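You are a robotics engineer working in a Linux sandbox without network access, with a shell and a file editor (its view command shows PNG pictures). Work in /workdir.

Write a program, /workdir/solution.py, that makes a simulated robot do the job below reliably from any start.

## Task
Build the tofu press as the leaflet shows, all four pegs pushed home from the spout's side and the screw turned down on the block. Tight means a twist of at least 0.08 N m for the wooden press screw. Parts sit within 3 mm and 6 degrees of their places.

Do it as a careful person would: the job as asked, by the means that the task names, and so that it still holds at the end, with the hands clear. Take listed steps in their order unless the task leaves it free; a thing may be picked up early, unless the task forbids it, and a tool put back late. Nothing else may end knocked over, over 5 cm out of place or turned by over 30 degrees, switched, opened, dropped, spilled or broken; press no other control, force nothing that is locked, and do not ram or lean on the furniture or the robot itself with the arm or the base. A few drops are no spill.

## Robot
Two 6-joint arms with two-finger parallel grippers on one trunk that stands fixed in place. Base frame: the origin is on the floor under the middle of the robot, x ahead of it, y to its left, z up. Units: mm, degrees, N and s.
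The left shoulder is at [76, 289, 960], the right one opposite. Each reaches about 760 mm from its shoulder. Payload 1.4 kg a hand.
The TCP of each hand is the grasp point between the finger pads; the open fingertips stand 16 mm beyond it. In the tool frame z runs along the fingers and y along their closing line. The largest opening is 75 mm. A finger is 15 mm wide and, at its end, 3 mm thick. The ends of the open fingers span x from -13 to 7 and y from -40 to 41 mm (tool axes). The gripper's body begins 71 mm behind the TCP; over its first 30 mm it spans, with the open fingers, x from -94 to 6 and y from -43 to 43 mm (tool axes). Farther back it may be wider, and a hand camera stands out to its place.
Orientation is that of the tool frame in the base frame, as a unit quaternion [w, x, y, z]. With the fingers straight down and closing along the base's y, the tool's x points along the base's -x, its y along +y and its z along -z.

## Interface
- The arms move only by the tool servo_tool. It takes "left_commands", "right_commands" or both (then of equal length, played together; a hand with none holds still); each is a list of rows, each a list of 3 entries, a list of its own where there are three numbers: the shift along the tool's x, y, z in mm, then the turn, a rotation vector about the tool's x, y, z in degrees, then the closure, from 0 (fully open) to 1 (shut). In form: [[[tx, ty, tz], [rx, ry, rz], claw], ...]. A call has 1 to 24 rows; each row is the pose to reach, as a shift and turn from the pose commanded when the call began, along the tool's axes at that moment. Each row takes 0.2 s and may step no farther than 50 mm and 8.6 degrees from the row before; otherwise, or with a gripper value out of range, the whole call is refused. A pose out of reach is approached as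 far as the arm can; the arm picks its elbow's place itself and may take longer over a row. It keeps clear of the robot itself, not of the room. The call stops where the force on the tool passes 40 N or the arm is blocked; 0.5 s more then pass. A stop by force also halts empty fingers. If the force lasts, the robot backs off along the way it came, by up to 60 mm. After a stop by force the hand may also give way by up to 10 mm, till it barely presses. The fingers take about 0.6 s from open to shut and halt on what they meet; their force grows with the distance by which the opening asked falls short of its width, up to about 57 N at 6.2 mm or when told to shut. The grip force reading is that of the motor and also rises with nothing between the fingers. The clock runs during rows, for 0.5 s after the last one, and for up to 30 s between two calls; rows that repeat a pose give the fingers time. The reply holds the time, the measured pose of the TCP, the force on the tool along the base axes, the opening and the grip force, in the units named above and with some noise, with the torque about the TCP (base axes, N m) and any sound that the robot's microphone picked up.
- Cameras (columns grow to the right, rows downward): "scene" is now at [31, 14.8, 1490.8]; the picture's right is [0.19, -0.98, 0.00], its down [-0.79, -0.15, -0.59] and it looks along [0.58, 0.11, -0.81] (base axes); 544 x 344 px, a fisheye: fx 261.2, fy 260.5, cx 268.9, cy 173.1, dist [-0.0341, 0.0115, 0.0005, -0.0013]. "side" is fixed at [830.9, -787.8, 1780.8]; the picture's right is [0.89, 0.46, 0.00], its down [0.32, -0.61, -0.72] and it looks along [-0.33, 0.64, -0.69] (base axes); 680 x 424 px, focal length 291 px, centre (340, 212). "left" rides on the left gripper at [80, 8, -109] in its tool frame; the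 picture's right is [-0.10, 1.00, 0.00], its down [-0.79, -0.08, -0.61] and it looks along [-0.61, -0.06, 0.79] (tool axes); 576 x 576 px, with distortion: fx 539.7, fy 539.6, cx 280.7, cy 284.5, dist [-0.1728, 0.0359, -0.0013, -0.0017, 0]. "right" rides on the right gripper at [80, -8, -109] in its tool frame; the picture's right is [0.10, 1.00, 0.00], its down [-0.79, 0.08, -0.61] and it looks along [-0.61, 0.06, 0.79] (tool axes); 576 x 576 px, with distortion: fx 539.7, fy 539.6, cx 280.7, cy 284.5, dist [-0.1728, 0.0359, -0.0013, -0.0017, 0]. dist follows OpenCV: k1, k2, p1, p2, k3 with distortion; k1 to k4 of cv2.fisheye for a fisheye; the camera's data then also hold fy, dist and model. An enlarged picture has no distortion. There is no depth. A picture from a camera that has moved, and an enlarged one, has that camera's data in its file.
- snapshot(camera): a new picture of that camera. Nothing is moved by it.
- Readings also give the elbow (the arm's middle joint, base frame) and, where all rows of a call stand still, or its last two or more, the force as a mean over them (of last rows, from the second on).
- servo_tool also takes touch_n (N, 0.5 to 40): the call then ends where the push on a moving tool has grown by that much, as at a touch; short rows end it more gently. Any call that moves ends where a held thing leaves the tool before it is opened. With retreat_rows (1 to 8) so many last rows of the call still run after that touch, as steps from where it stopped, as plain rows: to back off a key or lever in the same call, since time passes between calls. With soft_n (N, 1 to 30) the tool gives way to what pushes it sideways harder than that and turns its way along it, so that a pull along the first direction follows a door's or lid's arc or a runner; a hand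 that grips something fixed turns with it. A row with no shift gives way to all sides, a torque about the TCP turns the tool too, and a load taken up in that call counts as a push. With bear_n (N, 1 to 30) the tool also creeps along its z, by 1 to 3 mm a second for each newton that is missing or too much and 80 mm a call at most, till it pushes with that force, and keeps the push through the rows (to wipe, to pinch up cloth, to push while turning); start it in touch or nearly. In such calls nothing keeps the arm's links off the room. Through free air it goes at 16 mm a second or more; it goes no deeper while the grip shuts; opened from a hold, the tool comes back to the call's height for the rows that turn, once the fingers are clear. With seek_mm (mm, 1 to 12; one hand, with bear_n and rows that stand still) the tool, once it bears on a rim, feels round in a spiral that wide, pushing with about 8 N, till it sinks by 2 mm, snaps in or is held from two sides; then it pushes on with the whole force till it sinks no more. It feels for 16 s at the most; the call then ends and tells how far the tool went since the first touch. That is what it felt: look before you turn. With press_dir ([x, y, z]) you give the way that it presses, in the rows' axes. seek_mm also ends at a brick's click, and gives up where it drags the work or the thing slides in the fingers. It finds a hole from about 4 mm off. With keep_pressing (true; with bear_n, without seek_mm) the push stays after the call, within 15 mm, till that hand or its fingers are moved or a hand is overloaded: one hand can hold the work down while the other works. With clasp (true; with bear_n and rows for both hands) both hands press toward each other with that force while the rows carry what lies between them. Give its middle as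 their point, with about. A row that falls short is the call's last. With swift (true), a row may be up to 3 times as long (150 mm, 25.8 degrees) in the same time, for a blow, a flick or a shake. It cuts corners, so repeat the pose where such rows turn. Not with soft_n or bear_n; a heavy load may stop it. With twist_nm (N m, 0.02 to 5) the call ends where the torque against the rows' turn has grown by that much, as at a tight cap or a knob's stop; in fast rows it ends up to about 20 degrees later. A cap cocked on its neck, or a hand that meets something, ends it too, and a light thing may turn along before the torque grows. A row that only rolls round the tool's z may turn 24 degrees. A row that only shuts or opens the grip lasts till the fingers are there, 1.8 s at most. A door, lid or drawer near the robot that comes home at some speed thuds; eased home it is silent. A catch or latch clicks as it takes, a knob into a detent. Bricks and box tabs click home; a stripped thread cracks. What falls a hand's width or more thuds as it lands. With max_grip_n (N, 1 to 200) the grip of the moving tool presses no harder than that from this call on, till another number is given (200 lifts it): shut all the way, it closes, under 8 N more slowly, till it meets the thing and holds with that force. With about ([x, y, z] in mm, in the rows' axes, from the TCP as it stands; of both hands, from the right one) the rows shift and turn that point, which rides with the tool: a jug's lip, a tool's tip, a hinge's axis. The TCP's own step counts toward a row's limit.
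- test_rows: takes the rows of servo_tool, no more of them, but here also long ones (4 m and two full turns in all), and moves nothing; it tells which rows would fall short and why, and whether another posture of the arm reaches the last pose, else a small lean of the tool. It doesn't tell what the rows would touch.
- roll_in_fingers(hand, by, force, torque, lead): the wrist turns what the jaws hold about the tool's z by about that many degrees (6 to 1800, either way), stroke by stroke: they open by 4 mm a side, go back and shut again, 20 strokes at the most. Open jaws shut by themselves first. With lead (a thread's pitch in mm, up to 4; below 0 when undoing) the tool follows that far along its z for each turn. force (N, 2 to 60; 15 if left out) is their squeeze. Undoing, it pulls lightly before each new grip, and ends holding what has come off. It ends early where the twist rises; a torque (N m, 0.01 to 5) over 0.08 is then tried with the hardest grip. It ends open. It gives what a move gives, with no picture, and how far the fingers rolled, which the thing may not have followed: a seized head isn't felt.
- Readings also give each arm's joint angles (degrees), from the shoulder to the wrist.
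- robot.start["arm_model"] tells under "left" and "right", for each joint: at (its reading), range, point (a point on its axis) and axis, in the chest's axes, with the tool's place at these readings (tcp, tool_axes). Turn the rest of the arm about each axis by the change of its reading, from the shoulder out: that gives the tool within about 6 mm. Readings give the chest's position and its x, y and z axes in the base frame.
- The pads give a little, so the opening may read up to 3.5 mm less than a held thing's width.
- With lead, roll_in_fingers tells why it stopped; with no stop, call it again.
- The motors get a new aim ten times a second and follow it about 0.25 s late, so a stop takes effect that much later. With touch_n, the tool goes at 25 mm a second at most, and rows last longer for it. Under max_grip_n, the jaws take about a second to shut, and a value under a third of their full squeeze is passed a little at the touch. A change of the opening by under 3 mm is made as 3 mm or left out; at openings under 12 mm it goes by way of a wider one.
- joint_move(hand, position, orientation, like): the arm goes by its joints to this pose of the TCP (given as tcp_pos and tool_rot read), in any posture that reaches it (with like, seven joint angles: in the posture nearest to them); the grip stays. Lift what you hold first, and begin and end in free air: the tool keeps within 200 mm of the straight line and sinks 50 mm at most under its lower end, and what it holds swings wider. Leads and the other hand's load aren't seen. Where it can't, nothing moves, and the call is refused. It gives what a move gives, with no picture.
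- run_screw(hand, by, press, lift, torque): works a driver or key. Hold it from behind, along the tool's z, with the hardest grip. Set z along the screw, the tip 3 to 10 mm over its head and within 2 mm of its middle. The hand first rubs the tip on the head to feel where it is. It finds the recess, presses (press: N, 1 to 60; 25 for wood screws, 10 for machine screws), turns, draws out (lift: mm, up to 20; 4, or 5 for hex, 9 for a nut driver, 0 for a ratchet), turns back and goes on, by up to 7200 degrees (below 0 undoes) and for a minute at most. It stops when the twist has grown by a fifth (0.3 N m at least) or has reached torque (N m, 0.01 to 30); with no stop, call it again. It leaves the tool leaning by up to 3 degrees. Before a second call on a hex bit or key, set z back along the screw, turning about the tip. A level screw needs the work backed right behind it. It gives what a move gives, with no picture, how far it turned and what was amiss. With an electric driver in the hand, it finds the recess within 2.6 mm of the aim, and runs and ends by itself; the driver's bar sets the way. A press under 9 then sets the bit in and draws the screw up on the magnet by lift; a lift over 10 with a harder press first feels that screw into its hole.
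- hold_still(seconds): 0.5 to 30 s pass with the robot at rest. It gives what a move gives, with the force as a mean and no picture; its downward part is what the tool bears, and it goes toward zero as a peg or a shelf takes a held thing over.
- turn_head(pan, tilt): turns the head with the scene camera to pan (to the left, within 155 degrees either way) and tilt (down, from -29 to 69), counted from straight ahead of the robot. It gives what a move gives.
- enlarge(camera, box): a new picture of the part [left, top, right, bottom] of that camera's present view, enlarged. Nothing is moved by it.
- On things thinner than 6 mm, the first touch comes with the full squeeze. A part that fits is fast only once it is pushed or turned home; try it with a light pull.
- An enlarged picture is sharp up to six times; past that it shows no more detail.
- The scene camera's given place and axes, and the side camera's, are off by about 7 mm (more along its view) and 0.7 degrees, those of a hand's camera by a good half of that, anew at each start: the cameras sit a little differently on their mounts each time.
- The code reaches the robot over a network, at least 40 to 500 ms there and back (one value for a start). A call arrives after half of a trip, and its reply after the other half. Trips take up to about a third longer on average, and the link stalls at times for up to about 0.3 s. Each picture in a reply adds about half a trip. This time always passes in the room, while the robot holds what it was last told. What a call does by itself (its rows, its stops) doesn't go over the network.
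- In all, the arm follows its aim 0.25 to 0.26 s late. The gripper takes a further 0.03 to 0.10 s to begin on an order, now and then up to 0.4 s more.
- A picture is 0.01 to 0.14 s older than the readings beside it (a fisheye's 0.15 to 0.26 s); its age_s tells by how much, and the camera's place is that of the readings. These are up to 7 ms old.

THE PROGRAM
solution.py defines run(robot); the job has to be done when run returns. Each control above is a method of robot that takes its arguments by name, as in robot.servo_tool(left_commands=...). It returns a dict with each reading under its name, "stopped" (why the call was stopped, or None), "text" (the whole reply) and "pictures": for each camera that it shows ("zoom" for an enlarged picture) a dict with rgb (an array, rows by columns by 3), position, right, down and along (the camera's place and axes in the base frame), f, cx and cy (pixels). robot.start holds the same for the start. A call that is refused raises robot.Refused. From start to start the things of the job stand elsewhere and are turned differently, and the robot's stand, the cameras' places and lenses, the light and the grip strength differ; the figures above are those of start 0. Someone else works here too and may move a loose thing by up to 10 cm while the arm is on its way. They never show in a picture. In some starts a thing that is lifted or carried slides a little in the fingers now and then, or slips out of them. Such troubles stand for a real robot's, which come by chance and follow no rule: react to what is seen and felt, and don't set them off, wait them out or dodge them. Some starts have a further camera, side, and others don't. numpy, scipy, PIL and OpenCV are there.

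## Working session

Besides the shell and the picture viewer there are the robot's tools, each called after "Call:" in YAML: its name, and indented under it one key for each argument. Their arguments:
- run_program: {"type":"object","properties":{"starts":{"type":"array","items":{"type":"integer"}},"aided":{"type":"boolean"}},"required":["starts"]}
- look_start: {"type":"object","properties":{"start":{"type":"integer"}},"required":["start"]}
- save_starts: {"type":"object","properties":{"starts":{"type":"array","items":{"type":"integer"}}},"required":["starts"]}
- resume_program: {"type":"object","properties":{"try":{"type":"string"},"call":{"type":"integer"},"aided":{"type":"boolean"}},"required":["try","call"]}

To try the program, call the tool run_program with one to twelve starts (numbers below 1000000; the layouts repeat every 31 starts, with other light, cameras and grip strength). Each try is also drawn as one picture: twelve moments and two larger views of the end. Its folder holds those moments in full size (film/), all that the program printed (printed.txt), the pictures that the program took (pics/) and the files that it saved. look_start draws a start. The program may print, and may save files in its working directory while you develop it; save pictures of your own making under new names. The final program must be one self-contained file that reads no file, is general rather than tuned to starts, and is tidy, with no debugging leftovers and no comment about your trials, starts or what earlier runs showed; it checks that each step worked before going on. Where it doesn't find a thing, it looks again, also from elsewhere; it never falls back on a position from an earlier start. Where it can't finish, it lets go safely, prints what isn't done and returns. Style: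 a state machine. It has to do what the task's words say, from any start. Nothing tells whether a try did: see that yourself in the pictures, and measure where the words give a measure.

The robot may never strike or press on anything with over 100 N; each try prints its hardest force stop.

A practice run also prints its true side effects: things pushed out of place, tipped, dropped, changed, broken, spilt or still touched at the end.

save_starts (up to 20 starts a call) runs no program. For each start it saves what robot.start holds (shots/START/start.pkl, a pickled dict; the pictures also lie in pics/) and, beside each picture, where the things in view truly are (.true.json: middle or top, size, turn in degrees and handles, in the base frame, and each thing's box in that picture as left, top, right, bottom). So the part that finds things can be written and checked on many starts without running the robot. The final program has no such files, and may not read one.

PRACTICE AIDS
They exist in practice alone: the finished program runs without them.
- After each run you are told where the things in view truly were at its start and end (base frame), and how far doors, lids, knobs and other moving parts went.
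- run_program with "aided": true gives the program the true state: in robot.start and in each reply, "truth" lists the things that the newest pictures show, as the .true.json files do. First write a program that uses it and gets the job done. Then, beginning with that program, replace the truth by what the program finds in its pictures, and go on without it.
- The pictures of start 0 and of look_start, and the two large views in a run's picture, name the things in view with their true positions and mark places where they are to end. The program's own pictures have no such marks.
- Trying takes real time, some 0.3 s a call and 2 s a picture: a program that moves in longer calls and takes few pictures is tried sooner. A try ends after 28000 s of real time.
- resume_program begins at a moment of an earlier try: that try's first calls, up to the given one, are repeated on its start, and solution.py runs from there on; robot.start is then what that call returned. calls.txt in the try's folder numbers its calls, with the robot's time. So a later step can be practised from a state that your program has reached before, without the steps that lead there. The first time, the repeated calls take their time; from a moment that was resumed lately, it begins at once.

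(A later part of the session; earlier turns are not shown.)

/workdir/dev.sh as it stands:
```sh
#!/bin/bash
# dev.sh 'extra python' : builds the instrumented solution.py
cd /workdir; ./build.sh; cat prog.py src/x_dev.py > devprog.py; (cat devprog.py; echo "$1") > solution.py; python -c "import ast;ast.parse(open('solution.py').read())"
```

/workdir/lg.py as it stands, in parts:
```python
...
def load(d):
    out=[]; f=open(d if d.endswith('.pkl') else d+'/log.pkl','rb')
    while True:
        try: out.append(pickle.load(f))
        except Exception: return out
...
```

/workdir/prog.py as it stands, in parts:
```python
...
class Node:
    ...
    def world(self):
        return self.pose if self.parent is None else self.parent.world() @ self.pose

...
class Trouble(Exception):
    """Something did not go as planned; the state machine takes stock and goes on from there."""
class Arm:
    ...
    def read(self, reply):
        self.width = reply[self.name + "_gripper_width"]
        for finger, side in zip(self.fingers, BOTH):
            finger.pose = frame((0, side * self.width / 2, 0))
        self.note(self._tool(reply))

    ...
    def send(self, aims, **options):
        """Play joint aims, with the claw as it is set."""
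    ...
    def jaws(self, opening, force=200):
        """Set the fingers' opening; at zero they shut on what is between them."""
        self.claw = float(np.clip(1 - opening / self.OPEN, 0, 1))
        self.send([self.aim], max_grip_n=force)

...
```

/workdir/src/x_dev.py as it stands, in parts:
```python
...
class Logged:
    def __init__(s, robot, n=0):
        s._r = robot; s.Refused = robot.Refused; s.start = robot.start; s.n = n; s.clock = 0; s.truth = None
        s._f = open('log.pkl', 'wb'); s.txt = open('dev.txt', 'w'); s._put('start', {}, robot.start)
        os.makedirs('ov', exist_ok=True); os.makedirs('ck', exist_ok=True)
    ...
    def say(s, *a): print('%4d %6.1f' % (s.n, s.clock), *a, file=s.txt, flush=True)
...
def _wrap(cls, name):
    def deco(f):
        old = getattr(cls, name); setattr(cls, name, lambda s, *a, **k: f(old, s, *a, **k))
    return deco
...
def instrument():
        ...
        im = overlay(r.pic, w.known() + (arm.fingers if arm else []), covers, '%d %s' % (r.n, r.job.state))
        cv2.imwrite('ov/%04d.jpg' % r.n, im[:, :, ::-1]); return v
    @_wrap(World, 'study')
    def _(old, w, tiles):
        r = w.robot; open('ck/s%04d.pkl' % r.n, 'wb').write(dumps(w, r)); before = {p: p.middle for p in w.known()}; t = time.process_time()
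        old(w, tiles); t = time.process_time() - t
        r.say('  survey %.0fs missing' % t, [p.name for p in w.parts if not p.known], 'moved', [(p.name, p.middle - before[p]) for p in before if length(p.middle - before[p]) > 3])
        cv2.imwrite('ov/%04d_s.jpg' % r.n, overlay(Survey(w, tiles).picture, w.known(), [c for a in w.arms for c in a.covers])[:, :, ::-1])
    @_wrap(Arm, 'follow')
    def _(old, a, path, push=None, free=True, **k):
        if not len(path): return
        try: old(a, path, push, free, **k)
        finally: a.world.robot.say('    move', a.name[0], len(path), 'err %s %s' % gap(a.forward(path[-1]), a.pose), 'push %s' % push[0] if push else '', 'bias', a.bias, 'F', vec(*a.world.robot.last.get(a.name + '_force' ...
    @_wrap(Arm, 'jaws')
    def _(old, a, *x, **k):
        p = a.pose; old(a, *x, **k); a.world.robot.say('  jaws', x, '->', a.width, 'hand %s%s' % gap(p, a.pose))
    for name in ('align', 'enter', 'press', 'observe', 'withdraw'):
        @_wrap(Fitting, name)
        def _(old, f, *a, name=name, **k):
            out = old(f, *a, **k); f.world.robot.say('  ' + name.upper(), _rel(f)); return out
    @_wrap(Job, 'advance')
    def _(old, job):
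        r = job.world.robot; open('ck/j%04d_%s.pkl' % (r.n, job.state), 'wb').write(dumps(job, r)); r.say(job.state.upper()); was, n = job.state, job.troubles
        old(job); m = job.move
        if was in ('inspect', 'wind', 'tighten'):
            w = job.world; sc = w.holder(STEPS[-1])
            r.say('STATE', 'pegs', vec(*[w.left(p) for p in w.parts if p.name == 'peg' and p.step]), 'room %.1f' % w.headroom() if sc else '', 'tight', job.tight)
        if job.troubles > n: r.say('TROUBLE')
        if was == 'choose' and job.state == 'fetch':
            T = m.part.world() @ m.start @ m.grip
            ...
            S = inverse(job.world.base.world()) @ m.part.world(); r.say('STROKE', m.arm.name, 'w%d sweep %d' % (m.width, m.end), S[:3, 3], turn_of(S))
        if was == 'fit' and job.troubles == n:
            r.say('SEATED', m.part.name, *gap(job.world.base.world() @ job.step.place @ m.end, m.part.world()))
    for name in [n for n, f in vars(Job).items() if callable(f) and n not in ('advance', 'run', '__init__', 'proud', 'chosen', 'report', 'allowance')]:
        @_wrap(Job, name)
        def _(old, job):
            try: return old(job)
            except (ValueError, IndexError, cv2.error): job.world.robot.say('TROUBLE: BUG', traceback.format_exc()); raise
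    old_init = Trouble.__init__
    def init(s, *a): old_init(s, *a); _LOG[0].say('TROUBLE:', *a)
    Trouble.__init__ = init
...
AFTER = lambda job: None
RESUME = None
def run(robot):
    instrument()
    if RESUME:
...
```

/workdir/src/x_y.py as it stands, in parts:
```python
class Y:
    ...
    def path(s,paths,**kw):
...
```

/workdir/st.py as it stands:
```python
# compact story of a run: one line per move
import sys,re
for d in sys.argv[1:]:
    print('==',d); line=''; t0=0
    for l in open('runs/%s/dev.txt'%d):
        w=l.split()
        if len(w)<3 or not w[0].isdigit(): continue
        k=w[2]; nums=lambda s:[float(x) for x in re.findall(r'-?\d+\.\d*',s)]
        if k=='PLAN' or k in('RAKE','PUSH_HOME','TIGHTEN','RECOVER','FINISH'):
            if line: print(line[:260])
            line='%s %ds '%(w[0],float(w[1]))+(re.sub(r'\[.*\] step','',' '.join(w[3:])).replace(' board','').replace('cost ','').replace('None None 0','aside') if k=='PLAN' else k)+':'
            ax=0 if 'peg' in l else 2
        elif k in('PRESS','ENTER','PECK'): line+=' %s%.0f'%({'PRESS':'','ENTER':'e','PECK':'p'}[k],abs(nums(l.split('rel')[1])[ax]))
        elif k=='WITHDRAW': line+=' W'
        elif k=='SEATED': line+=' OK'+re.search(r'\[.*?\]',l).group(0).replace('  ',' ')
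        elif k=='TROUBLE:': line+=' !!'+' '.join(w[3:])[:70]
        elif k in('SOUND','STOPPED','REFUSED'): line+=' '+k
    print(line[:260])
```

Call:
resume_program:
  try: "017_start34"
  call: 98
  aided: true

```text
start 34: the program ran to its end; ended at 418 s after 108 calls; force stops 0; side effects: none; picture: runs/018_start34/film.png
truly, at the start (base frame, mm): tofu press base middle [570.0, 10.0, 771.0], turned -90.0 degrees; long side board middle [670.0, 325.0, 781.0], turned -90.0 degrees; long side board middle [615.0, 325.0, 781.0], turned -90.0 degrees; short end board middle [560.0, 370.0, 777.0], turned -90.0 degrees; short end board middle [505.0, 370.0, 777.0], turned -90.0 degrees; slatted drain grate middle [392.0, -112.0, 748.0], turned -176.0 degrees; press lid middle [508.0, -276.0, 776.0], turned -93.0 degrees; round pressure block middle [408.0, 4.0, 753.0], turned 51.0 degrees; press upright middle [653.0, -286.0, 757.0], turned -3.0 degrees; press upright middle [591.0, -283.0, 757.0], turned -3.0 degrees; cross beam middle [510.0, -408.0, 758.0], turned -3.0 degrees; locking peg middle [425.0, 427.0, 755.0], turned -90.0 degrees; locking peg middle [425.0, 383.0, 755.0], turned -90.0 degrees; locking peg middle [425.0, 339.0, 755.0], turned -90.0 degrees; locking peg middle [425.0, 295.0, 755.0], turned -90.0 degrees; wooden press screw middle [397.0, 104.0, 749.0], turned -113.0 degrees
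truly, at the end (base frame, mm): tofu press base middle [465.0, 17.0, 771.0], turned -92.0 degrees; long side board middle [431.0, 19.0, 795.0], turned -92.0 degrees; long side board middle [523.0, 16.0, 795.0], turned 88.0 degrees; short end board middle [480.0, 89.0, 799.0], turned 178.0 degrees; short end board middle [475.0, -53.0, 799.0], turned 178.0 degrees; slatted drain grate middle [441.0, -532.0, 748.0], turned 90.0 degrees; press lid middle [508.0, -276.0, 776.0], turned -93.0 degrees; round pressure block middle [399.0, 589.0, 753.0], turned -40.0 degrees; press upright middle [653.0, -286.0, 757.0], turned -3.0 degrees; press upright middle [591.0, -283.0, 757.0], turned -3.0 degrees; cross beam middle [510.0, -408.0, 758.0], turned -3.0 degrees; locking peg middle [425.0, 427.0, 755.0], turned -90.0 degrees; locking peg middle [425.0, 383.0, 755.0], turned -90.0 degrees; locking peg middle [425.0, 339.0, 755.0], turned -90.0 degrees; locking peg middle [425.0, 295.0, 755.0], turned -90.0 degrees; wooden press screw middle [409.0, 519.0, 749.0], turned -150.0 degrees
Not done: grate not fitted, lid not fitted, block not fitted, upright not fitted, upright not fitted, peg not fitted, peg not fitted, beam not fitted, peg not fitted, peg not fitted, screw not fitted, screw not tight
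steps 4 troubles 1 calls 206 clock 417.2 cpu 56
```

```bash
cd /workdir; for f in $(grep -l "held thing left" runs/*/dev.txt); do echo "== $f"; grep -B4 "STOPPED.*held thing left" $f | cut -c1-130; done; python st.py 018_start34 | cut -c1-170 | head -30
```

```text
== runs/013_start11/dev.txt
  52  116.1   look left 0.2s left:60 base:79 long:71 long:77 hand [ 0.8  0.1 -0.7][ 0.1 -0.1  0.1] | base[-2.7 -3.5  0.1][ 0.3 -0.
  52  116.1 CHOOSE
  52  116.1 PLAN long board left cost 0.4 w12 [561.8 231.4 796.3] [-0.  -0.6 -0.8] step 0 (-1, -1) 0
  52  116.1 FETCH
  53  121.1 STOPPED stopped in row 16 (left hand): the held thing left the tool; the commanded pose is now the measured one
== runs/014_start1/dev.txt
 153  300.9     move r 3 err [-1.4 -0.2  0.8] [0.  0.1 0.1]  bias [-0.   0.2 -0.4  0.  -0.  -0.2] F [-1.2  0.6 -0.5] w 34.0
 154  302.9     move r 5 err [2.7 0.1 1.5] [-0.  -0.3  0. ]  bias [-0.   0.2 -0.2 -0.  -0.  -0.2] F [ 1.7 -0.6 -0.4] w 34.0
 155  304.0     move r 1 err [ 0.3  0.  -0.1] [-0.  -0.2  0. ]  bias [-0.1  0.2 -0.3  0.1 -0.  -0.2] F [-0.2  0.4 -0.1] w 34.0
 156  305.3   jaws (0,) -> 13.1 hand [0.3 0.  0. ][-0.  0. -0.]
 157  307.2 STOPPED stopped in row 6 (right hand): the held thing left the tool; the commanded pose is now the measured one
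== runs/016_start45/dev.txt
 277  473.9   jaws (0,) -> 33.1 hand [ 0.4 -0.5  0. ][ 0.  -0.1 -0.2]
 278  475.8     move r 5 err [ 0.8 -0.4 -4.7] [ 0. -0. -0.]  bias [-0.1 -0.2  0.   0.1 -0.1 -0. ] F [ 1.8 -1.7 -0.6]  w 33.1
 279  475.8   look right 0.1s right:91 uprig:89 uprig:87 hand [-1.3  0.2 -0.4][-0.2  0.1  0.1] | uprig[-0.3  0.2  0.2][ 0.  -0.7  
 279  475.8 FIT
 280  479.5 STOPPED stopped in row 6 (right hand): the held thing left the tool; the commanded pose is now the measured one
--
 334  565.5   jaws (0,) -> 33.1 hand [ 0.2 -0.2 -0.1][ 0.  -0.1 -0.2]
 335  567.4     move r 5 err [ 2.9 -0.2 -0.4] [-0.1 -0.4  0.1]  bias [-0.1 -0.3  0.2 -0.1  0.1 -0. ] F [ 1.5 -0.6 -0.7]  w 33.1
 336  567.4   look right 0.1s uprig:88 hand [-1.6 -0.9  0.1][-0.1  0.2  0. ] | uprig[0.3 1.  1. ][-0.1 -0.9  0.6]
 336  567.4 FIT
 337  569.6 STOPPED stopped in row 6 (right hand): the held thing left the tool; the commanded pose is now the measured one
== runs/017_start34/dev.txt
  93  214.5   look left 0.2s left:49 long:88 long:86 end:57 end:90 hand [ 0.6 -0.1  0.4][-0. -0. -0.] | 
  94  216.5     move l 3 err [-0.9 -0.6  0.6] [ 0.   0.1 -0.1]  bias [ 0.1  0.1 -0.2 -0.   0.   0.1] F [-1.8  0.5 -0.2]  w 30.8
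  95  218.1     move l 4 err [0.4 0.6 1.7] [ 0.2 -0.3  0.2]  bias [ 0.1  0.2 -0.3  0.1 -0.1  0. ] F [1.2 0.5 0.1]  w 30.8
  96  219.2   jaws (0,) -> 16.6 hand [ 0.  -0.3 -0.1][-0. -0. -0.]
  97  221.1 STOPPED stopped in row 6 (left hand): the held thing left the tool; the commanded pose is now the measured one
== runs/017_start36/dev.txt
 401  712.5   jaws (0,) -> 13.0 hand [-0.1 -0.1 -0.1][-0.  0. -0.]
 402  714.5     move r 5 err [ 1.  -0.8  0.3] [-0.2 -0.5 -0.1]  bias [-0.1 -0.1 -0.2  0.  -0.1 -0.1] F [ 0.1 -0.3 -0.1]  w 13.0
 403  714.5   look right 0.2s right:82 grate:75 lid:90 hand [ 0.3 -0.1 -0.4][-0.   0.   0.2] | 
 403  714.5 FIT
 404  716.6 STOPPED stopped in row 4 (right hand): the held thing left the tool; the commanded pose is now the measured one
== 018_start34
98 222s RECOVER:
107 229s long left 3.2 w12  0 (-1, -1) 0: e4 1 OK[-0.  0.5 0.6]
132 304s long left 1.3 w17  1 (1, -1) 0: e0 0 OK[0.2 0.5 0.3]
156 340s end left 0.2 w12  2 (1, 1) 0: e54 42 20 0 OK[0.4 1. 0.7]
181 378s end left 0.2 w12  3 (1, -1) 0: e51 39 18 0 OK[-0.1 1.1 0.7]
```

```bash
cd /workdir; python - <<'E'
s=open('src/x_dev.py').read()
s=s.replace('''    old_init = Trouble.__init__
''','''    @_wrap(Arm, 'follow')
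    def _(old, a, path, *x, **k):
        r = a.world.robot
        if a.held and r.job.state in ('fit', 'lay_down') and getattr(r, 'fresh', False) and len(path):
            r.fresh = False; r.lifts = getattr(r, 'lifts', 0) + 1
            if DROP(r):
                old(a, path[:2 + r.lifts % 3]); r.say('TROUBLE: TEST DROP', a.held.name, a.held.middle); a.jaws(min(a.width + 25, 75)); a.send([a.aim] * 3); a.jaws(0)
                raise Trouble('test drop')
        return old(a, path, *x, **k)
    @_wrap(Hands, 'lift')
    def _(old, h, *a):
        old(h, *a); h.world.robot.fresh = True
    old_init = Trouble.__init__
''').replace("RESUME = None\n","RESUME = None\nDROP = lambda r: False\n")
open('src/x_dev.py','w').write(s)
E
./dev.sh "STOP=lambda job: job.troubles>=7 or job.world.robot.clock>2800
DROP=lambda r: r.lifts==1+int(abs(sum(r.start['left_joint angles'])+sum(r.start['right_tcp_pos']))*10+.5)%19"
```

```text
(no output)
```

Call:
run_program:
  starts: [62,63,66,68,71,72,73,74,76,78,79,80]
  aided: true

```text
start 62: the program ran to its end; ended at 77 s after 33 calls; force stops 0; side effects: tofu block is still touched; picture: runs/019_start62/film.png
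truly, at the start (base frame, mm): tofu press base middle [585.0, -87.0, 771.0], turned -84.0 degrees; long side board middle [665.0, 234.0, 781.0], turned -89.0 degrees; long side board middle [610.0, 233.0, 781.0], turned -89.0 degrees; short end board middle [555.0, 277.0, 777.0], turned -89.0 degrees; short end board middle [500.0, 277.0, 777.0], turned -89.0 degrees; slatted drain grate middle [393.0, -369.0, 755.0], turned -92.0 degrees; press lid middle [496.0, -372.0, 776.0], turned -92.0 degrees; round pressure block middle [412.0, 44.0, 753.0], turned 95.0 degrees; press upright middle [641.0, -378.0, 757.0], turned -2.0 degrees; press upright middle [579.0, -376.0, 757.0], turned -2.0 degrees; cross beam middle [503.0, -504.0, 758.0], turned -2.0 degrees; locking peg middle [419.0, 333.0, 755.0], turned -89.0 degrees; locking peg middle [420.0, 289.0, 755.0], turned -89.0 degrees; locking peg middle [420.0, 245.0, 755.0], turned -89.0 degrees; locking peg middle [421.0, 201.0, 755.0], turned -89.0 degrees; wooden press screw middle [416.0, -93.0, 749.0], turned -92.0 degrees
truly, at the end (base frame, mm): tofu press base middle [585.0, -87.0, 771.0], turned -84.0 degrees; long side board middle [665.0, 234.0, 781.0], turned -89.0 degrees; long side board middle [610.0, 233.0, 781.0], turned -89.0 degrees; short end board middle [555.0, 277.0, 777.0], turned -89.0 degrees; short end board middle [500.0, 277.0, 777.0], turned -89.0 degrees; slatted drain grate middle [393.0, -369.0, 755.0], turned -92.0 degrees; press lid middle [496.0, -372.0, 776.0], turned -92.0 degrees; round pressure block middle [412.0, 43.0, 774.0], turned 95.0 degrees; press upright middle [641.0, -378.0, 757.0], turned -2.0 degrees; press upright middle [579.0, -376.0, 757.0], turned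 -2.0 degrees; cross beam middle [503.0, -504.0, 758.0], turned -2.0 degrees; locking peg middle [419.0, 333.0, 755.0], turned -89.0 degrees; locking peg middle [420.0, 289.0, 755.0], turned -89.0 degrees; locking peg middle [420.0, 245.0, 755.0], turned -89.0 degrees; locking peg middle [421.0, 201.0, 755.0], turned -89.0 degrees; wooden press screw middle [416.0, -93.0, 749.0], turned -92.0 degrees
da>
    old = getattr(cls, name); setattr(cls, name, lambda s, *a, **k: f(old, s, *a, **k))
                                                                    ~^^^^^^^^^^^^^^^^^
  File "solution.py", line 2592, in _
    r.fresh = False; r.lifts = getattr(r, 'lifts', 0) + 1
                               ~~~~~~~~~~~~~~~~~~~~~~~^~~
TypeError: unsupported operand type(s) for +: 'function' and 'int'

steps 0 troubles 0 calls 33 clock 76.5 cpu 24

start 63: the program ran to its end; ended at 72 s after 31 calls; force stops 0; side effects: tofu screw is still touched; picture: runs/019_start63/film.png
truly, at the start (base frame, mm): tofu press base middle [538.0, -38.0, 771.0], turned -91.0 degrees; long side board middle [613.0, 288.0, 781.0], turned -88.0 degrees; long side board middle [558.0, 286.0, 781.0], turned -88.0 degrees; short end board middle [501.0, 329.0, 777.0], turned -88.0 degrees; short end board middle [446.0, 327.0, 777.0], turned -88.0 degrees; slatted drain grate middle [357.0, -336.0, 755.0], turned -88.0 degrees; press lid middle [460.0, -332.0, 776.0], turned -88.0 degrees; round pressure block middle [479.0, 186.0, 760.0], turned -167.0 degrees; press upright middle [605.0, -328.0, 757.0], turned 2.0 degrees; press upright middle [543.0, -331.0, 757.0], turned 2.0 degrees; cross beam middle [475.0, -463.0, 758.0], turned 2.0 degrees; locking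 peg middle [364.0, 380.0, 755.0], turned -88.0 degrees; locking peg middle [366.0, 336.0, 755.0], turned -88.0 degrees; locking peg middle [368.0, 292.0, 755.0], turned -88.0 degrees; locking peg middle [370.0, 248.0, 755.0], turned -88.0 degrees; wooden press screw middle [337.0, -92.0, 749.0], turned -141.0 degrees
truly, at the end (base frame, mm): tofu press base middle [538.0, -38.0, 771.0], turned -91.0 degrees; long side board middle [613.0, 288.0, 781.0], turned -88.0 degrees; long side board middle [558.0, 286.0, 781.0], turned -88.0 degrees; short end board middle [501.0, 329.0, 777.0], turned -88.0 degrees; short end board middle [446.0, 327.0, 777.0], turned -88.0 degrees; slatted drain grate middle [357.0, -336.0, 755.0], turned -88.0 degrees; press lid middle [460.0, -332.0, 776.0], turned -88.0 degrees; round pressure block middle [479.0, 186.0, 760.0], turned -167.0 degrees; press upright middle [605.0, -328.0, 757.0], turned 2.0 degrees; press upright middle [543.0, -331.0, 757.0], turned 2.0 degrees; cross beam middle [475.0, -463.0, 758.0], turned 2.0 degrees; locking peg middle [364.0, 380.0, 755.0], turned -88.0 degrees; locking peg middle [366.0, 336.0, 755.0], turned -88.0 degrees; locking peg middle [368.0, 292.0, 755.0], turned -88.0 degrees; locking peg middle [370.0, 248.0, 755.0], turned -88.0 degrees; wooden press screw middle [335.0, -92.0, 768.0], turned -141.0 degrees
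da>
    old = getattr(cls, name); setattr(cls, name, lambda s, *a, **k: f(old, s, *a, **k))
                                                                    ~^^^^^^^^^^^^^^^^^
  File "solution.py", line 2592, in _
    r.fresh = False; r.lifts = getattr(r, 'lifts', 0) + 1
                               ~~~~~~~~~~~~~~~~~~~~~~~^~~
TypeError: unsupported operand type(s) for +: 'function' and 'int'

steps 0 troubles 0 calls 31 clock 71.3 cpu 22

start 66: the program ran to its end; ended at 73 s after 31 calls; force stops 0; side effects: tofu grate is still touched; picture: runs/019_start66/film.png
truly, at the start (base frame, mm): tofu press base middle [594.0, 14.0, 771.0], turned -93.0 degrees; long side board middle [661.0, 338.0, 781.0], turned -90.0 degrees; long side board middle [606.0, 338.0, 781.0], turned -90.0 degrees; short end board middle [552.0, 384.0, 777.0], turned -90.0 degrees; short end board middle [497.0, 384.0, 777.0], turned -90.0 degrees; slatted drain grate middle [384.0, -101.0, 748.0], turned -109.0 degrees; press lid middle [512.0, -277.0, 776.0], turned -94.0 degrees; round pressure block middle [419.0, 153.0, 753.0], turned 17.0 degrees; press upright middle [656.0, -289.0, 757.0], turned -4.0 degrees; press upright middle [594.0, -285.0, 757.0], turned -4.0 degrees; cross beam middle [512.0, -409.0, 758.0], turned -4.0 degrees; locking peg middle [417.0, 441.0, 755.0], turned -90.0 degrees; locking peg middle [417.0, 397.0, 755.0], turned -90.0 degrees; locking peg middle [417.0, 353.0, 755.0], turned -90.0 degrees; locking peg middle [416.0, 309.0, 755.0], turned -90.0 degrees; wooden press screw middle [423.0, 68.0, 749.0], turned 87.0 degrees
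truly, at the end (base frame, mm): tofu press base middle [594.0, 14.0, 771.0], turned -93.0 degrees; long side board middle [661.0, 338.0, 781.0], turned -90.0 degrees; long side board middle [606.0, 338.0, 781.0], turned -90.0 degrees; short end board middle [552.0, 384.0, 777.0], turned -90.0 degrees; short end board middle [497.0, 384.0, 777.0], turned -90.0 degrees; slatted drain grate middle [384.0, -100.0, 771.0], turned -109.0 degrees; press lid middle [512.0, -277.0, 776.0], turned -94.0 degrees; round pressure block middle [419.0, 153.0, 753.0], turned 17.0 degrees; press upright middle [656.0, -289.0, 757.0], turned -4.0 degrees; press upright middle [594.0, -285.0, 757.0], turned -4.0 degrees; cross beam middle [512.0, -409.0, 758.0], turned -4.0 degrees; locking peg middle [417.0, 441.0, 755.0], turned -90.0 degrees; locking peg middle [417.0, 397.0, 755.0], turned -90.0 degrees; locking peg middle [417.0, 353.0, 755.0], turned -90.0 degrees; locking peg middle [416.0, 309.0, 755.0], turned -90.0 degrees; wooden press screw middle [423.0, 68.0, 749.0], turned 87.0 degrees
da>
    old = getattr(cls, name); setattr(cls, name, lambda s, *a, **k: f(old, s, *a, **k))
                                                                    ~^^^^^^^^^^^^^^^^^
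  File "solution.py", line 2592, in _
    r.fresh = False; r.lifts = getattr(r, 'lifts', 0) + 1
                               ~~~~~~~~~~~~~~~~~~~~~~~^~~
TypeError: unsupported operand type(s) for +: 'function' and 'int'

steps 0 troubles 0 calls 31 clock 72.5 cpu 21

start 68: the program ran to its end; ended at 68 s after 32 calls; force stops 0; side effects: tofu side is still touched; picture: runs/019_start68/film.png
truly, at the start (base frame, mm): tofu press base middle [469.0, -140.0, 771.0], turned -90.0 degrees; long side board middle [570.0, 175.0, 781.0], turned -90.0 degrees; long side board middle [515.0, 175.0, 781.0], turned -90.0 degrees; short end board middle [460.0, 220.0, 777.0], turned -90.0 degrees; short end board middle [405.0, 220.0, 777.0], turned -90.0 degrees; slatted drain grate middle [288.0, -226.0, 748.0], turned -178.0 degrees; press lid middle [415.0, -421.0, 776.0], turned -87.0 degrees; round pressure block middle [430.0, 92.0, 760.0], turned -90.0 degrees; press upright middle [560.0, -415.0, 757.0], turned 3.0 degrees; press upright middle [498.0, -418.0, 757.0], turned 3.0 degrees; cross beam middle [433.0, -552.0, 758.0], turned 3.0 degrees; locking peg middle [325.0, 277.0, 755.0], turned -90.0 degrees; locking peg middle [325.0, 233.0, 755.0], turned -90.0 degrees; locking peg middle [325.0, 189.0, 755.0], turned -90.0 degrees; locking peg middle [325.0, 145.0, 755.0], turned -90.0 degrees; wooden press screw middle [476.0, 380.0, 749.0], turned -38.0 degrees
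truly, at the end (base frame, mm): tofu press base middle [469.0, -140.0, 771.0], turned -90.0 degrees; long side board middle [570.0, 175.0, 781.0], turned -90.0 degrees; long side board middle [519.0, 174.0, 804.0], turned -90.0 degrees; short end board middle [460.0, 220.0, 777.0], turned -90.0 degrees; short end board middle [405.0, 220.0, 777.0], turned -90.0 degrees; slatted drain grate middle [288.0, -226.0, 748.0], turned -178.0 degrees; press lid middle [415.0, -421.0, 776.0], turned -87.0 degrees; round pressure block middle [430.0, 92.0, 760.0], turned -90.0 degrees; press upright middle [560.0, -415.0, 757.0], turned 3.0 degrees; press upright middle [498.0, -418.0, 757.0], turned 3.0 degrees; cross beam middle [433.0, -552.0, 758.0], turned 3.0 degrees; locking peg middle [325.0, 277.0, 755.0], turned -90.0 degrees; locking peg middle [325.0, 233.0, 755.0], turned -90.0 degrees; locking peg middle [325.0, 189.0, 755.0], turned -90.0 degrees; locking peg middle [325.0, 145.0, 755.0], turned -90.0 degrees; wooden press screw middle [476.0, 380.0, 749.0], turned -38.0 degrees
da>
    old = getattr(cls, name); setattr(cls, name, lambda s, *a, **k: f(old, s, *a, **k))
                                                                    ~^^^^^^^^^^^^^^^^^
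  File "solution.py", line 2592, in _
    r.fresh = False; r.lifts = getattr(r, 'lifts', 0) + 1
                               ~~~~~~~~~~~~~~~~~~~~~~~^~~
TypeError: unsupported operand type(s) for +: 'function' and 'int'

steps 0 troubles 0 calls 32 clock 67.7 cpu 21

start 71: the program ran to its end; ended at 78 s after 32 calls; force stops 0; side effects: tofu screw is still touched; picture: runs/019_start71/film.png
truly, at the start (base frame, mm): tofu press base middle [563.0, -50.0, 771.0], turned -90.0 degrees; long side board middle [657.0, 273.0, 781.0], turned -90.0 degrees; long side board middle [602.0, 273.0, 781.0], turned -90.0 degrees; short end board middle [547.0, 318.0, 777.0], turned -90.0 degrees; short end board middle [492.0, 318.0, 777.0], turned -90.0 degrees; slatted drain grate middle [412.0, -340.0, 755.0], turned -86.0 degrees; press lid middle [514.0, -333.0, 776.0], turned -86.0 degrees; round pressure block middle [527.0, 179.0, 760.0], turned 10.0 degrees; press upright middle [659.0, -326.0, 757.0], turned 4.0 degrees; press upright middle [597.0, -330.0, 757.0], turned 4.0 degrees; cross beam middle [533.0, -464.0, 758.0], turned 4.0 degrees; locking peg middle [412.0, 375.0, 755.0], turned -90.0 degrees; locking peg middle [412.0, 331.0, 755.0], turned -90.0 degrees; locking peg middle [412.0, 287.0, 755.0], turned -90.0 degrees; locking peg middle [412.0, 243.0, 755.0], turned -90.0 degrees; wooden press screw middle [394.0, 68.0, 749.0], turned -1.0 degrees
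truly, at the end (base frame, mm): tofu press base middle [563.0, -50.0, 771.0], turned -90.0 degrees; long side board middle [657.0, 273.0, 781.0], turned -90.0 degrees; long side board middle [602.0, 273.0, 781.0], turned -90.0 degrees; short end board middle [547.0, 318.0, 777.0], turned -90.0 degrees; short end board middle [492.0, 318.0, 777.0], turned -90.0 degrees; slatted drain grate middle [412.0, -340.0, 755.0], turned -86.0 degrees; press lid middle [514.0, -333.0, 776.0], turned -86.0 degrees; round pressure block middle [527.0, 179.0, 760.0], turned 10.0 degrees; press upright middle [659.0, -326.0, 757.0], turned 4.0 degrees; press upright middle [597.0, -330.0, 757.0], turned 4.0 degrees; cross beam middle [533.0, -464.0, 758.0], turned 4.0 degrees; locking peg middle [412.0, 375.0, 755.0], turned -90.0 degrees; locking peg middle [412.0, 331.0, 755.0], turned -90.0 degrees; locking peg middle [412.0, 287.0, 755.0], turned -90.0 degrees; locking peg middle [412.0, 243.0, 755.0], turned -90.0 degrees; wooden press screw middle [393.0, 68.0, 769.0], turned -1.0 degrees
da>
    old = getattr(cls, name); setattr(cls, name, lambda s, *a, **k: f(old, s, *a, **k))
                                                                    ~^^^^^^^^^^^^^^^^^
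  File "solution.py", line 2592, in _
    r.fresh = False; r.lifts = getattr(r, 'lifts', 0) + 1
                               ~~~~~~~~~~~~~~~~~~~~~~~^~~
TypeError: unsupported operand type(s) for +: 'function' and 'int'

steps 0 troubles 0 calls 32 clock 77.6 cpu 25

start 72: the program ran to its end; ended at 72 s after 31 calls; force stops 0; side effects: tofu screw is still touched; picture: runs/019_start72/film.png
truly, at the start (base frame, mm): tofu press base middle [501.0, -33.0, 771.0], turned -86.0 degrees; long side board middle [620.0, 275.0, 781.0], turned -90.0 degrees; long side board middle [565.0, 275.0, 781.0], turned -90.0 degrees; short end board middle [510.0, 320.0, 777.0], turned -90.0 degrees; short end board middle [455.0, 320.0, 777.0], turned -90.0 degrees; slatted drain grate middle [356.0, -327.0, 755.0], turned -90.0 degrees; press lid middle [459.0, -326.0, 776.0], turned -90.0 degrees; round pressure block middle [294.0, 172.0, 753.0], turned -22.0 degrees; press upright middle [604.0, -327.0, 757.0], turned 0.0 degrees; press upright middle [542.0, -327.0, 757.0], turned 0.0 degrees; cross beam middle [471.0, -458.0, 758.0], turned 0.0 degrees; locking peg middle [375.0, 377.0, 755.0], turned -90.0 degrees; locking peg middle [375.0, 333.0, 755.0], turned -90.0 degrees; locking peg middle [375.0, 289.0, 755.0], turned -90.0 degrees; locking peg middle [375.0, 245.0, 755.0], turned -90.0 degrees; wooden press screw middle [337.0, -6.0, 749.0], turned -12.0 degrees
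truly, at the end (base frame, mm): tofu press base middle [501.0, -33.0, 771.0], turned -86.0 degrees; long side board middle [620.0, 275.0, 781.0], turned -90.0 degrees; long side board middle [565.0, 275.0, 781.0], turned -90.0 degrees; short end board middle [510.0, 320.0, 777.0], turned -90.0 degrees; short end board middle [455.0, 320.0, 777.0], turned -90.0 degrees; slatted drain grate middle [356.0, -327.0, 755.0], turned -90.0 degrees; press lid middle [459.0, -326.0, 776.0], turned -90.0 degrees; round pressure block middle [294.0, 172.0, 753.0], turned -22.0 degrees; press upright middle [604.0, -327.0, 757.0], turned 0.0 degrees; press upright middle [542.0, -327.0, 757.0], turned 0.0 degrees; cross beam middle [471.0, -458.0, 758.0], turned 0.0 degrees; locking peg middle [375.0, 377.0, 755.0], turned -90.0 degrees; locking peg middle [375.0, 333.0, 755.0], turned -90.0 degrees; locking peg middle [375.0, 289.0, 755.0], turned -90.0 degrees; locking peg middle [375.0, 245.0, 755.0], turned -90.0 degrees; wooden press screw middle [337.0, -6.0, 770.0], turned -12.0 degrees
da>
    old = getattr(cls, name); setattr(cls, name, lambda s, *a, **k: f(old, s, *a, **k))
                                                                    ~^^^^^^^^^^^^^^^^^
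  File "solution.py", line 2592, in _
    r.fresh = False; r.lifts = getattr(r, 'lifts', 0) + 1
                               ~~~~~~~~~~~~~~~~~~~~~~~^~~
TypeError: unsupported operand type(s) for +: 'function' and 'int'

steps 0 troubles 0 calls 31 clock 71.4 cpu 23

start 73: the program ran to its end; ended at 86 s after 32 calls; force stops 0; side effects: tofu block is still touched; picture: runs/019_start73/film.png
truly, at the start (base frame, mm): tofu press base middle [535.0, -89.0, 771.0], turned -88.0 degrees; long side board middle [620.0, 225.0, 781.0], turned -90.0 degrees; long side board middle [565.0, 225.0, 781.0], turned -90.0 degrees; short end board middle [510.0, 270.0, 777.0], turned -90.0 degrees; short end board middle [455.0, 270.0, 777.0], turned -90.0 degrees; slatted drain grate middle [349.0, -371.0, 755.0], turned -88.0 degrees; press lid middle [452.0, -368.0, 776.0], turned -88.0 degrees; round pressure block middle [355.0, -51.0, 753.0], turned 73.0 degrees; press upright middle [597.0, -365.0, 757.0], turned 2.0 degrees; press upright middle [535.0, -367.0, 757.0], turned 2.0 degrees; cross beam middle [466.0, -499.0, 758.0], turned 2.0 degrees; locking peg middle [375.0, 327.0, 755.0], turned -90.0 degrees; locking peg middle [375.0, 283.0, 755.0], turned -90.0 degrees; locking peg middle [375.0, 239.0, 755.0], turned -90.0 degrees; locking peg middle [375.0, 195.0, 755.0], turned -90.0 degrees; wooden press screw middle [288.0, 120.0, 749.0], turned -117.0 degrees
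truly, at the end (base frame, mm): tofu press base middle [535.0, -89.0, 771.0], turned -88.0 degrees; long side board middle [620.0, 225.0, 781.0], turned -90.0 degrees; long side board middle [565.0, 225.0, 781.0], turned -90.0 degrees; short end board middle [510.0, 270.0, 777.0], turned -90.0 degrees; short end board middle [455.0, 270.0, 777.0], turned -90.0 degrees; slatted drain grate middle [349.0, -371.0, 755.0], turned -88.0 degrees; press lid middle [452.0, -368.0, 776.0], turned -88.0 degrees; round pressure block middle [354.0, -50.0, 770.0], turned 73.0 degrees; press upright middle [597.0, -365.0, 757.0], turned 2.0 degrees; press upright middle [535.0, -367.0, 757.0], turned 2.0 degrees; cross beam middle [466.0, -499.0, 758.0], turned 2.0 degrees; locking peg middle [375.0, 327.0, 755.0], turned -90.0 degrees; locking peg middle [375.0, 283.0, 755.0], turned -90.0 degrees; locking peg middle [375.0, 239.0, 755.0], turned -90.0 degrees; locking peg middle [375.0, 195.0, 755.0], turned -90.0 degrees; wooden press screw middle [288.0, 120.0, 749.0], turned -117.0 degrees
da>
    old = getattr(cls, name); setattr(cls, name, lambda s, *a, **k: f(old, s, *a, **k))
                                                                    ~^^^^^^^^^^^^^^^^^
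  File "solution.py", line 2592, in _
    r.fresh = False; r.lifts = getattr(r, 'lifts', 0) + 1
                               ~~~~~~~~~~~~~~~~~~~~~~~^~~
TypeError: unsupported operand type(s) for +: 'function' and 'int'

steps 0 troubles 0 calls 32 clock 84.8 cpu 24

start 74: the program ran to its end; ended at 75 s after 32 calls; force stops 0; side effects: tofu block is still touched; picture: runs/019_start74/film.png
truly, at the start (base frame, mm): tofu press base middle [508.0, 17.0, 771.0], turned -93.0 degrees; long side board middle [620.0, 325.0, 781.0], turned -90.0 degrees; long side board middle [565.0, 325.0, 781.0], turned -90.0 degrees; short end board middle [510.0, 370.0, 777.0], turned -90.0 degrees; short end board middle [455.0, 370.0, 777.0], turned -90.0 degrees; slatted drain grate middle [361.0, -270.0, 755.0], turned -95.0 degrees; press lid middle [464.0, -279.0, 776.0], turned -95.0 degrees; round pressure block middle [344.0, 136.0, 753.0], turned -13.0 degrees; press upright middle [608.0, -293.0, 757.0], turned -5.0 degrees; press upright middle [546.0, -288.0, 757.0], turned -5.0 degrees; cross beam middle [462.0, -411.0, 758.0], turned -5.0 degrees; locking peg middle [375.0, 427.0, 755.0], turned -90.0 degrees; locking peg middle [375.0, 383.0, 755.0], turned -90.0 degrees; locking peg middle [375.0, 339.0, 755.0], turned -90.0 degrees; locking peg middle [375.0, 295.0, 755.0], turned -90.0 degrees; wooden press screw middle [349.0, 46.0, 749.0], turned 72.0 degrees
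truly, at the end (base frame, mm): tofu press base middle [508.0, 17.0, 771.0], turned -93.0 degrees; long side board middle [620.0, 325.0, 781.0], turned -90.0 degrees; long side board middle [565.0, 325.0, 781.0], turned -90.0 degrees; short end board middle [510.0, 370.0, 777.0], turned -90.0 degrees; short end board middle [455.0, 370.0, 777.0], turned -90.0 degrees; slatted drain grate middle [361.0, -270.0, 755.0], turned -95.0 degrees; press lid middle [464.0, -279.0, 776.0], turned -95.0 degrees; round pressure block middle [345.0, 135.0, 776.0], turned -13.0 degrees; press upright middle [608.0, -293.0, 757.0], turned -5.0 degrees; press upright middle [546.0, -288.0, 757.0], turned -5.0 degrees; cross beam middle [462.0, -411.0, 758.0], turned -5.0 degrees; locking peg middle [375.0, 427.0, 755.0], turned -90.0 degrees; locking peg middle [375.0, 383.0, 755.0], turned -90.0 degrees; locking peg middle [375.0, 339.0, 755.0], turned -90.0 degrees; locking peg middle [375.0, 295.0, 755.0], turned -90.0 degrees; wooden press screw middle [349.0, 46.0, 749.0], turned 72.0 degrees
da>
    old = getattr(cls, name); setattr(cls, name, lambda s, *a, **k: f(old, s, *a, **k))
                                                                    ~^^^^^^^^^^^^^^^^^
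  File "solution.py", line 2592, in _
    r.fresh = False; r.lifts = getattr(r, 'lifts', 0) + 1
                               ~~~~~~~~~~~~~~~~~~~~~~~^~~
TypeError: unsupported operand type(s) for +: 'function' and 'int'

steps 0 troubles 0 calls 32 clock 75.0 cpu 25

start 76: the program ran to its end; ended at 77 s after 30 calls; force stops 0; side effects: tofu block is still touched; picture: runs/019_start76/film.png
truly, at the start (base frame, mm): tofu press base middle [536.0, -38.0, 771.0], turned -92.0 degrees; long side board middle [610.0, 273.0, 781.0], turned -94.0 degrees; long side board middle [555.0, 277.0, 781.0], turned -94.0 degrees; short end board middle [503.0, 325.0, 777.0], turned -94.0 degrees; short end board middle [448.0, 329.0, 777.0], turned -94.0 degrees; slatted drain grate middle [361.0, -324.0, 755.0], turned -88.0 degrees; press lid middle [464.0, -321.0, 776.0], turned -88.0 degrees; round pressure block middle [330.0, 56.0, 753.0], turned -78.0 degrees; press upright middle [609.0, -319.0, 757.0], turned 2.0 degrees; press upright middle [547.0, -321.0, 757.0], turned 2.0 degrees; cross beam middle [478.0, -453.0, 758.0], turned 2.0 degrees; locking peg middle [372.0, 391.0, 755.0], turned -94.0 degrees; locking peg middle [369.0, 347.0, 755.0], turned -94.0 degrees; locking peg middle [366.0, 303.0, 755.0], turned -94.0 degrees; locking peg middle [363.0, 259.0, 755.0], turned -94.0 degrees; wooden press screw middle [344.0, -107.0, 749.0], turned -165.0 degrees
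truly, at the end (base frame, mm): tofu press base middle [536.0, -38.0, 771.0], turned -92.0 degrees; long side board middle [610.0, 273.0, 781.0], turned -94.0 degrees; long side board middle [555.0, 277.0, 781.0], turned -94.0 degrees; short end board middle [503.0, 325.0, 777.0], turned -94.0 degrees; short end board middle [448.0, 329.0, 777.0], turned -94.0 degrees; slatted drain grate middle [361.0, -324.0, 755.0], turned -88.0 degrees; press lid middle [464.0, -321.0, 776.0], turned -88.0 degrees; round pressure block middle [329.0, 57.0, 774.0], turned -78.0 degrees; press upright middle [609.0, -319.0, 757.0], turned 2.0 degrees; press upright middle [547.0, -321.0, 757.0], turned 2.0 degrees; cross beam middle [478.0, -453.0, 758.0], turned 2.0 degrees; locking peg middle [366.0, 303.0, 755.0], turned -94.0 degrees; locking peg middle [363.0, 259.0, 755.0], turned -94.0 degrees; wooden press screw middle [344.0, -107.0, 749.0], turned -165.0 degrees; drying rack middle [475.0, 282.0, 753.0], turned -94.0 degrees; press parts tray middle [475.0, -361.0, 745.0], turned -88.0 degrees
da>
    old = getattr(cls, name); setattr(cls, name, lambda s, *a, **k: f(old, s, *a, **k))
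                                                                    ~^^^^^^^^^^^^^^^^^
  File "solution.py", line 2592, in _
    r.fresh = False; r.lifts = getattr(r, 'lifts', 0) + 1
                               ~~~~~~~~~~~~~~~~~~~~~~~^~~
TypeError: unsupported operand type(s) for +: 'function' and 'int'

steps 0 troubles 0 calls 30 clock 76.5 cpu 26

start 78: the program ran to its end; ended at 70 s after 31 calls; force stops 0; side effects: tofu block is still touched; picture: runs/019_start78/film.png
truly, at the start (base frame, mm): tofu press base middle [536.0, -35.0, 771.0], turned -86.0 degrees; long side board middle [620.0, 275.0, 781.0], turned -90.0 degrees; long side board middle [565.0, 275.0, 781.0], turned -90.0 degrees; short end board middle [510.0, 320.0, 777.0], turned -90.0 degrees; short end board middle [455.0, 320.0, 777.0], turned -90.0 degrees; slatted drain grate middle [357.0, -364.0, 755.0], turned -80.0 degrees; press lid middle [456.0, -337.0, 776.0], turned -89.0 degrees; round pressure block middle [360.0, -51.0, 753.0], turned -78.0 degrees; press upright middle [601.0, -338.0, 757.0], turned 1.0 degrees; press upright middle [539.0, -339.0, 757.0], turned 1.0 degrees; cross beam middle [467.0, -469.0, 758.0], turned 1.0 degrees; locking peg middle [375.0, 377.0, 755.0], turned -90.0 degrees; locking peg middle [375.0, 333.0, 755.0], turned -90.0 degrees; locking peg middle [375.0, 289.0, 755.0], turned -90.0 degrees; locking peg middle [375.0, 245.0, 755.0], turned -90.0 degrees; wooden press screw middle [277.0, 373.0, 749.0], turned 85.0 degrees
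truly, at the end (base frame, mm): tofu press base middle [536.0, -35.0, 771.0], turned -86.0 degrees; long side board middle [620.0, 275.0, 781.0], turned -90.0 degrees; long side board middle [565.0, 275.0, 781.0], turned -90.0 degrees; short end board middle [510.0, 320.0, 777.0], turned -90.0 degrees; short end board middle [455.0, 320.0, 777.0], turned -90.0 degrees; slatted drain grate middle [357.0, -364.0, 755.0], turned -80.0 degrees; press lid middle [456.0, -337.0, 776.0], turned -89.0 degrees; round pressure block middle [360.0, -51.0, 772.0], turned -78.0 degrees; press upright middle [601.0, -338.0, 757.0], turned 1.0 degrees; press upright middle [539.0, -339.0, 757.0], turned 1.0 degrees; cross beam middle [467.0, -469.0, 758.0], turned 1.0 degrees; locking peg middle [375.0, 377.0, 755.0], turned -90.0 degrees; locking peg middle [375.0, 333.0, 755.0], turned -90.0 degrees; locking peg middle [375.0, 289.0, 755.0], turned -90.0 degrees; locking peg middle [375.0, 245.0, 755.0], turned -90.0 degrees; wooden press screw middle [277.0, 373.0, 749.0], turned 85.0 degrees
da>
    old = getattr(cls, name); setattr(cls, name, lambda s, *a, **k: f(old, s, *a, **k))
                                                                    ~^^^^^^^^^^^^^^^^^
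  File "solution.py", line 2592, in _
    r.fresh = False; r.lifts = getattr(r, 'lifts', 0) + 1
                               ~~~~~~~~~~~~~~~~~~~~~~~^~~
TypeError: unsupported operand type(s) for +: 'function' and 'int'

steps 0 troubles 0 calls 31 clock 70.0 cpu 19

start 79: the program ran to its end; ended at 79 s after 29 calls; force stops 0; side effects: tofu screw is still touched; picture: runs/019_start79/film.png
truly, at the start (base frame, mm): tofu press base middle [566.0, -43.0, 771.0], turned -88.0 degrees; long side board middle [656.0, 281.0, 781.0], turned -89.0 degrees; long side board middle [601.0, 280.0, 781.0], turned -89.0 degrees; short end board middle [545.0, 324.0, 777.0], turned -89.0 degrees; short end board middle [490.0, 323.0, 777.0], turned -89.0 degrees; slatted drain grate middle [422.0, -315.0, 755.0], turned -90.0 degrees; press lid middle [525.0, -315.0, 776.0], turned -90.0 degrees; round pressure block middle [517.0, 196.0, 760.0], turned -89.0 degrees; press upright middle [670.0, -317.0, 757.0], turned 0.0 degrees; press upright middle [608.0, -317.0, 757.0], turned 0.0 degrees; cross beam middle [535.0, -447.0, 758.0], turned 0.0 degrees; locking peg middle [409.0, 379.0, 755.0], turned -89.0 degrees; locking peg middle [410.0, 335.0, 755.0], turned -89.0 degrees; locking peg middle [411.0, 291.0, 755.0], turned -89.0 degrees; locking peg middle [411.0, 247.0, 755.0], turned -89.0 degrees; wooden press screw middle [385.0, -102.0, 749.0], turned 94.0 degrees
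truly, at the end (base frame, mm): tofu press base middle [566.0, -43.0, 771.0], turned -88.0 degrees; long side board middle [656.0, 281.0, 781.0], turned -89.0 degrees; long side board middle [601.0, 280.0, 781.0], turned -89.0 degrees; short end board middle [545.0, 324.0, 777.0], turned -89.0 degrees; short end board middle [490.0, 323.0, 777.0], turned -89.0 degrees; slatted drain grate middle [422.0, -315.0, 755.0], turned -90.0 degrees; press lid middle [525.0, -315.0, 776.0], turned -90.0 degrees; round pressure block middle [517.0, 196.0, 760.0], turned -89.0 degrees; press upright middle [670.0, -317.0, 757.0], turned 0.0 degrees; press upright middle [608.0, -317.0, 757.0], turned 0.0 degrees; cross beam middle [535.0, -447.0, 758.0], turned 0.0 degrees; locking peg middle [409.0, 379.0, 755.0], turned -89.0 degrees; locking peg middle [410.0, 335.0, 755.0], turned -89.0 degrees; locking peg middle [411.0, 291.0, 755.0], turned -89.0 degrees; locking peg middle [411.0, 247.0, 755.0], turned -89.0 degrees; wooden press screw middle [387.0, -101.0, 770.0], turned 93.0 degrees
da>
    old = getattr(cls, name); setattr(cls, name, lambda s, *a, **k: f(old, s, *a, **k))
                                                                    ~^^^^^^^^^^^^^^^^^
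  File "solution.py", line 2592, in _
    r.fresh = False; r.lifts = getattr(r, 'lifts', 0) + 1
                               ~~~~~~~~~~~~~~~~~~~~~~~^~~
TypeError: unsupported operand type(s) for +: 'function' and 'int'

steps 0 troubles 0 calls 29 clock 77.8 cpu 24

start 80: the program ran to its end; ended at 74 s after 33 calls; force stops 0; side effects: tofu screw is still touched; picture: runs/019_start80/film.png
truly, at the start (base frame, mm): tofu press base middle [510.0, -140.0, 771.0], turned -89.0 degrees; long side board middle [612.0, 186.0, 781.0], turned -87.0 degrees; long side board middle [557.0, 183.0, 781.0], turned -87.0 degrees; short end board middle [500.0, 226.0, 777.0], turned -87.0 degrees; short end board middle [445.0, 223.0, 777.0], turned -87.0 degrees; slatted drain grate middle [363.0, -438.0, 755.0], turned -90.0 degrees; press lid middle [466.0, -437.0, 776.0], turned -90.0 degrees; round pressure block middle [476.0, 97.0, 760.0], turned -87.0 degrees; press upright middle [611.0, -438.0, 757.0], turned 0.0 degrees; press upright middle [549.0, -438.0, 757.0], turned 0.0 degrees; cross beam middle [477.0, -569.0, 758.0], turned 0.0 degrees; locking peg middle [363.0, 277.0, 755.0], turned -87.0 degrees; locking peg middle [365.0, 233.0, 755.0], turned -87.0 degrees; locking peg middle [366.0, 189.0, 755.0], turned -87.0 degrees; locking peg middle [368.0, 145.0, 755.0], turned -87.0 degrees; wooden press screw middle [351.0, -269.0, 749.0], turned -1.0 degrees
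truly, at the end (base frame, mm): tofu press base middle [510.0, -140.0, 771.0], turned -89.0 degrees; long side board middle [612.0, 186.0, 781.0], turned -87.0 degrees; long side board middle [557.0, 183.0, 781.0], turned -87.0 degrees; short end board middle [500.0, 226.0, 777.0], turned -87.0 degrees; short end board middle [445.0, 223.0, 777.0], turned -87.0 degrees; slatted drain grate middle [363.0, -438.0, 755.0], turned -90.0 degrees; press lid middle [466.0, -437.0, 776.0], turned -90.0 degrees; round pressure block middle [476.0, 97.0, 760.0], turned -87.0 degrees; press upright middle [611.0, -438.0, 757.0], turned 0.0 degrees; press upright middle [549.0, -438.0, 757.0], turned 0.0 degrees; cross beam middle [477.0, -569.0, 758.0], turned 0.0 degrees; locking peg middle [363.0, 277.0, 755.0], turned -87.0 degrees; locking peg middle [365.0, 233.0, 755.0], turned -87.0 degrees; locking peg middle [366.0, 189.0, 755.0], turned -87.0 degrees; locking peg middle [368.0, 145.0, 755.0], turned -87.0 degrees; wooden press screw middle [350.0, -269.0, 771.0], turned -2.0 degrees
da>
    old = getattr(cls, name); setattr(cls, name, lambda s, *a, **k: f(old, s, *a, **k))
                                                                    ~^^^^^^^^^^^^^^^^^
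  File "solution.py", line 2592, in _
    r.fresh = False; r.lifts = getattr(r, 'lifts', 0) + 1
                               ~~~~~~~~~~~~~~~~~~~~~~~^~~
TypeError: unsupported operand type(s) for +: 'function' and 'int'

steps 0 troubles 0 calls 33 clock 74.1 cpu 24
```

```bash
cd /workdir; sed -i "s/s.clock = 0; s.truth = None/s.clock = 0; s.truth = None; s.lifts = 0; s.fresh = False/" src/x_dev.py; rm -rf runs/019_*/ck runs/019_*/ov; cat smoke.py | head -30; ./dev.sh "STOP=lambda job: job.troubles>=7 or job.world.robot.clock>2800
DROP=lambda r: r.lifts==1+int(abs(sum(r.start['left_joint angles'])+sum(r.start['right_tcp_pos']))*10+.5)%19"; python - <<'E'
import pickle,glob
for d in sorted(glob.glob('runs/019_*')):
    s=pickle.load(open(d+'/log.pkl','rb'))[2]
    print(d[-2:],1+int(abs(sum(s['left_joint angles'])+sum(s['right_tcp_pos']))*10+.5)%19,end='; ')
E
df -h /workdir | tail -1
```

```text
# runs the instrumented program offline against logged pictures, only to catch coding errors
import os,shutil,fake
from devprog import *
import devprog
from lg import load,pic,shots
L=load('runs/005_start1'); start=dict(L[0][2]); start['pictures']={k:pic(c) for k,c in start['pictures'].items()}
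tiles=[c for _,c,_ in shots(L,'scene')[:4]]; hand={n:[c for _,c,_ in shots(L,n)] for n in('left','right')}
class F(fake.Fake):
    k=0
    @property
    def job(s): return devprog._LOG[0].job
    def turn_head(s,**k): return dict(s.r)
    def snapshot(s,**k): return dict(pictures=dict(scene=tiles[0]))
    def enlarge(s,camera,box):
        if camera=='scene': s.k+=1; return dict(pictures=dict(zoom=tiles[(s.k-1)%4]))
        T=s.T[camera]@[a for a in s.job.world.arms if a.name==camera][0].mount
        return dict(pictures=dict(zoom=dict(hand[camera][0],position=T[:3,3],right=T[:3,0],down=T[:3,1],along=T[:3,2])))
shutil.rmtree('/tmp/smoke',ignore_errors=True); os.makedirs('/tmp/smoke'); os.chdir('/tmp/smoke')
devprog.STOP=lambda job: job.troubles>=2
run(F(start)); print(open('dev.txt').read()[:3000])
62 16; 63 2; 66 7; 68 14; 71 7; 72 9; 73 18; 74 18; 76 16; 78 19; 79 7; 80 1; /dev/vda        252G   17G   65G  21% /
```

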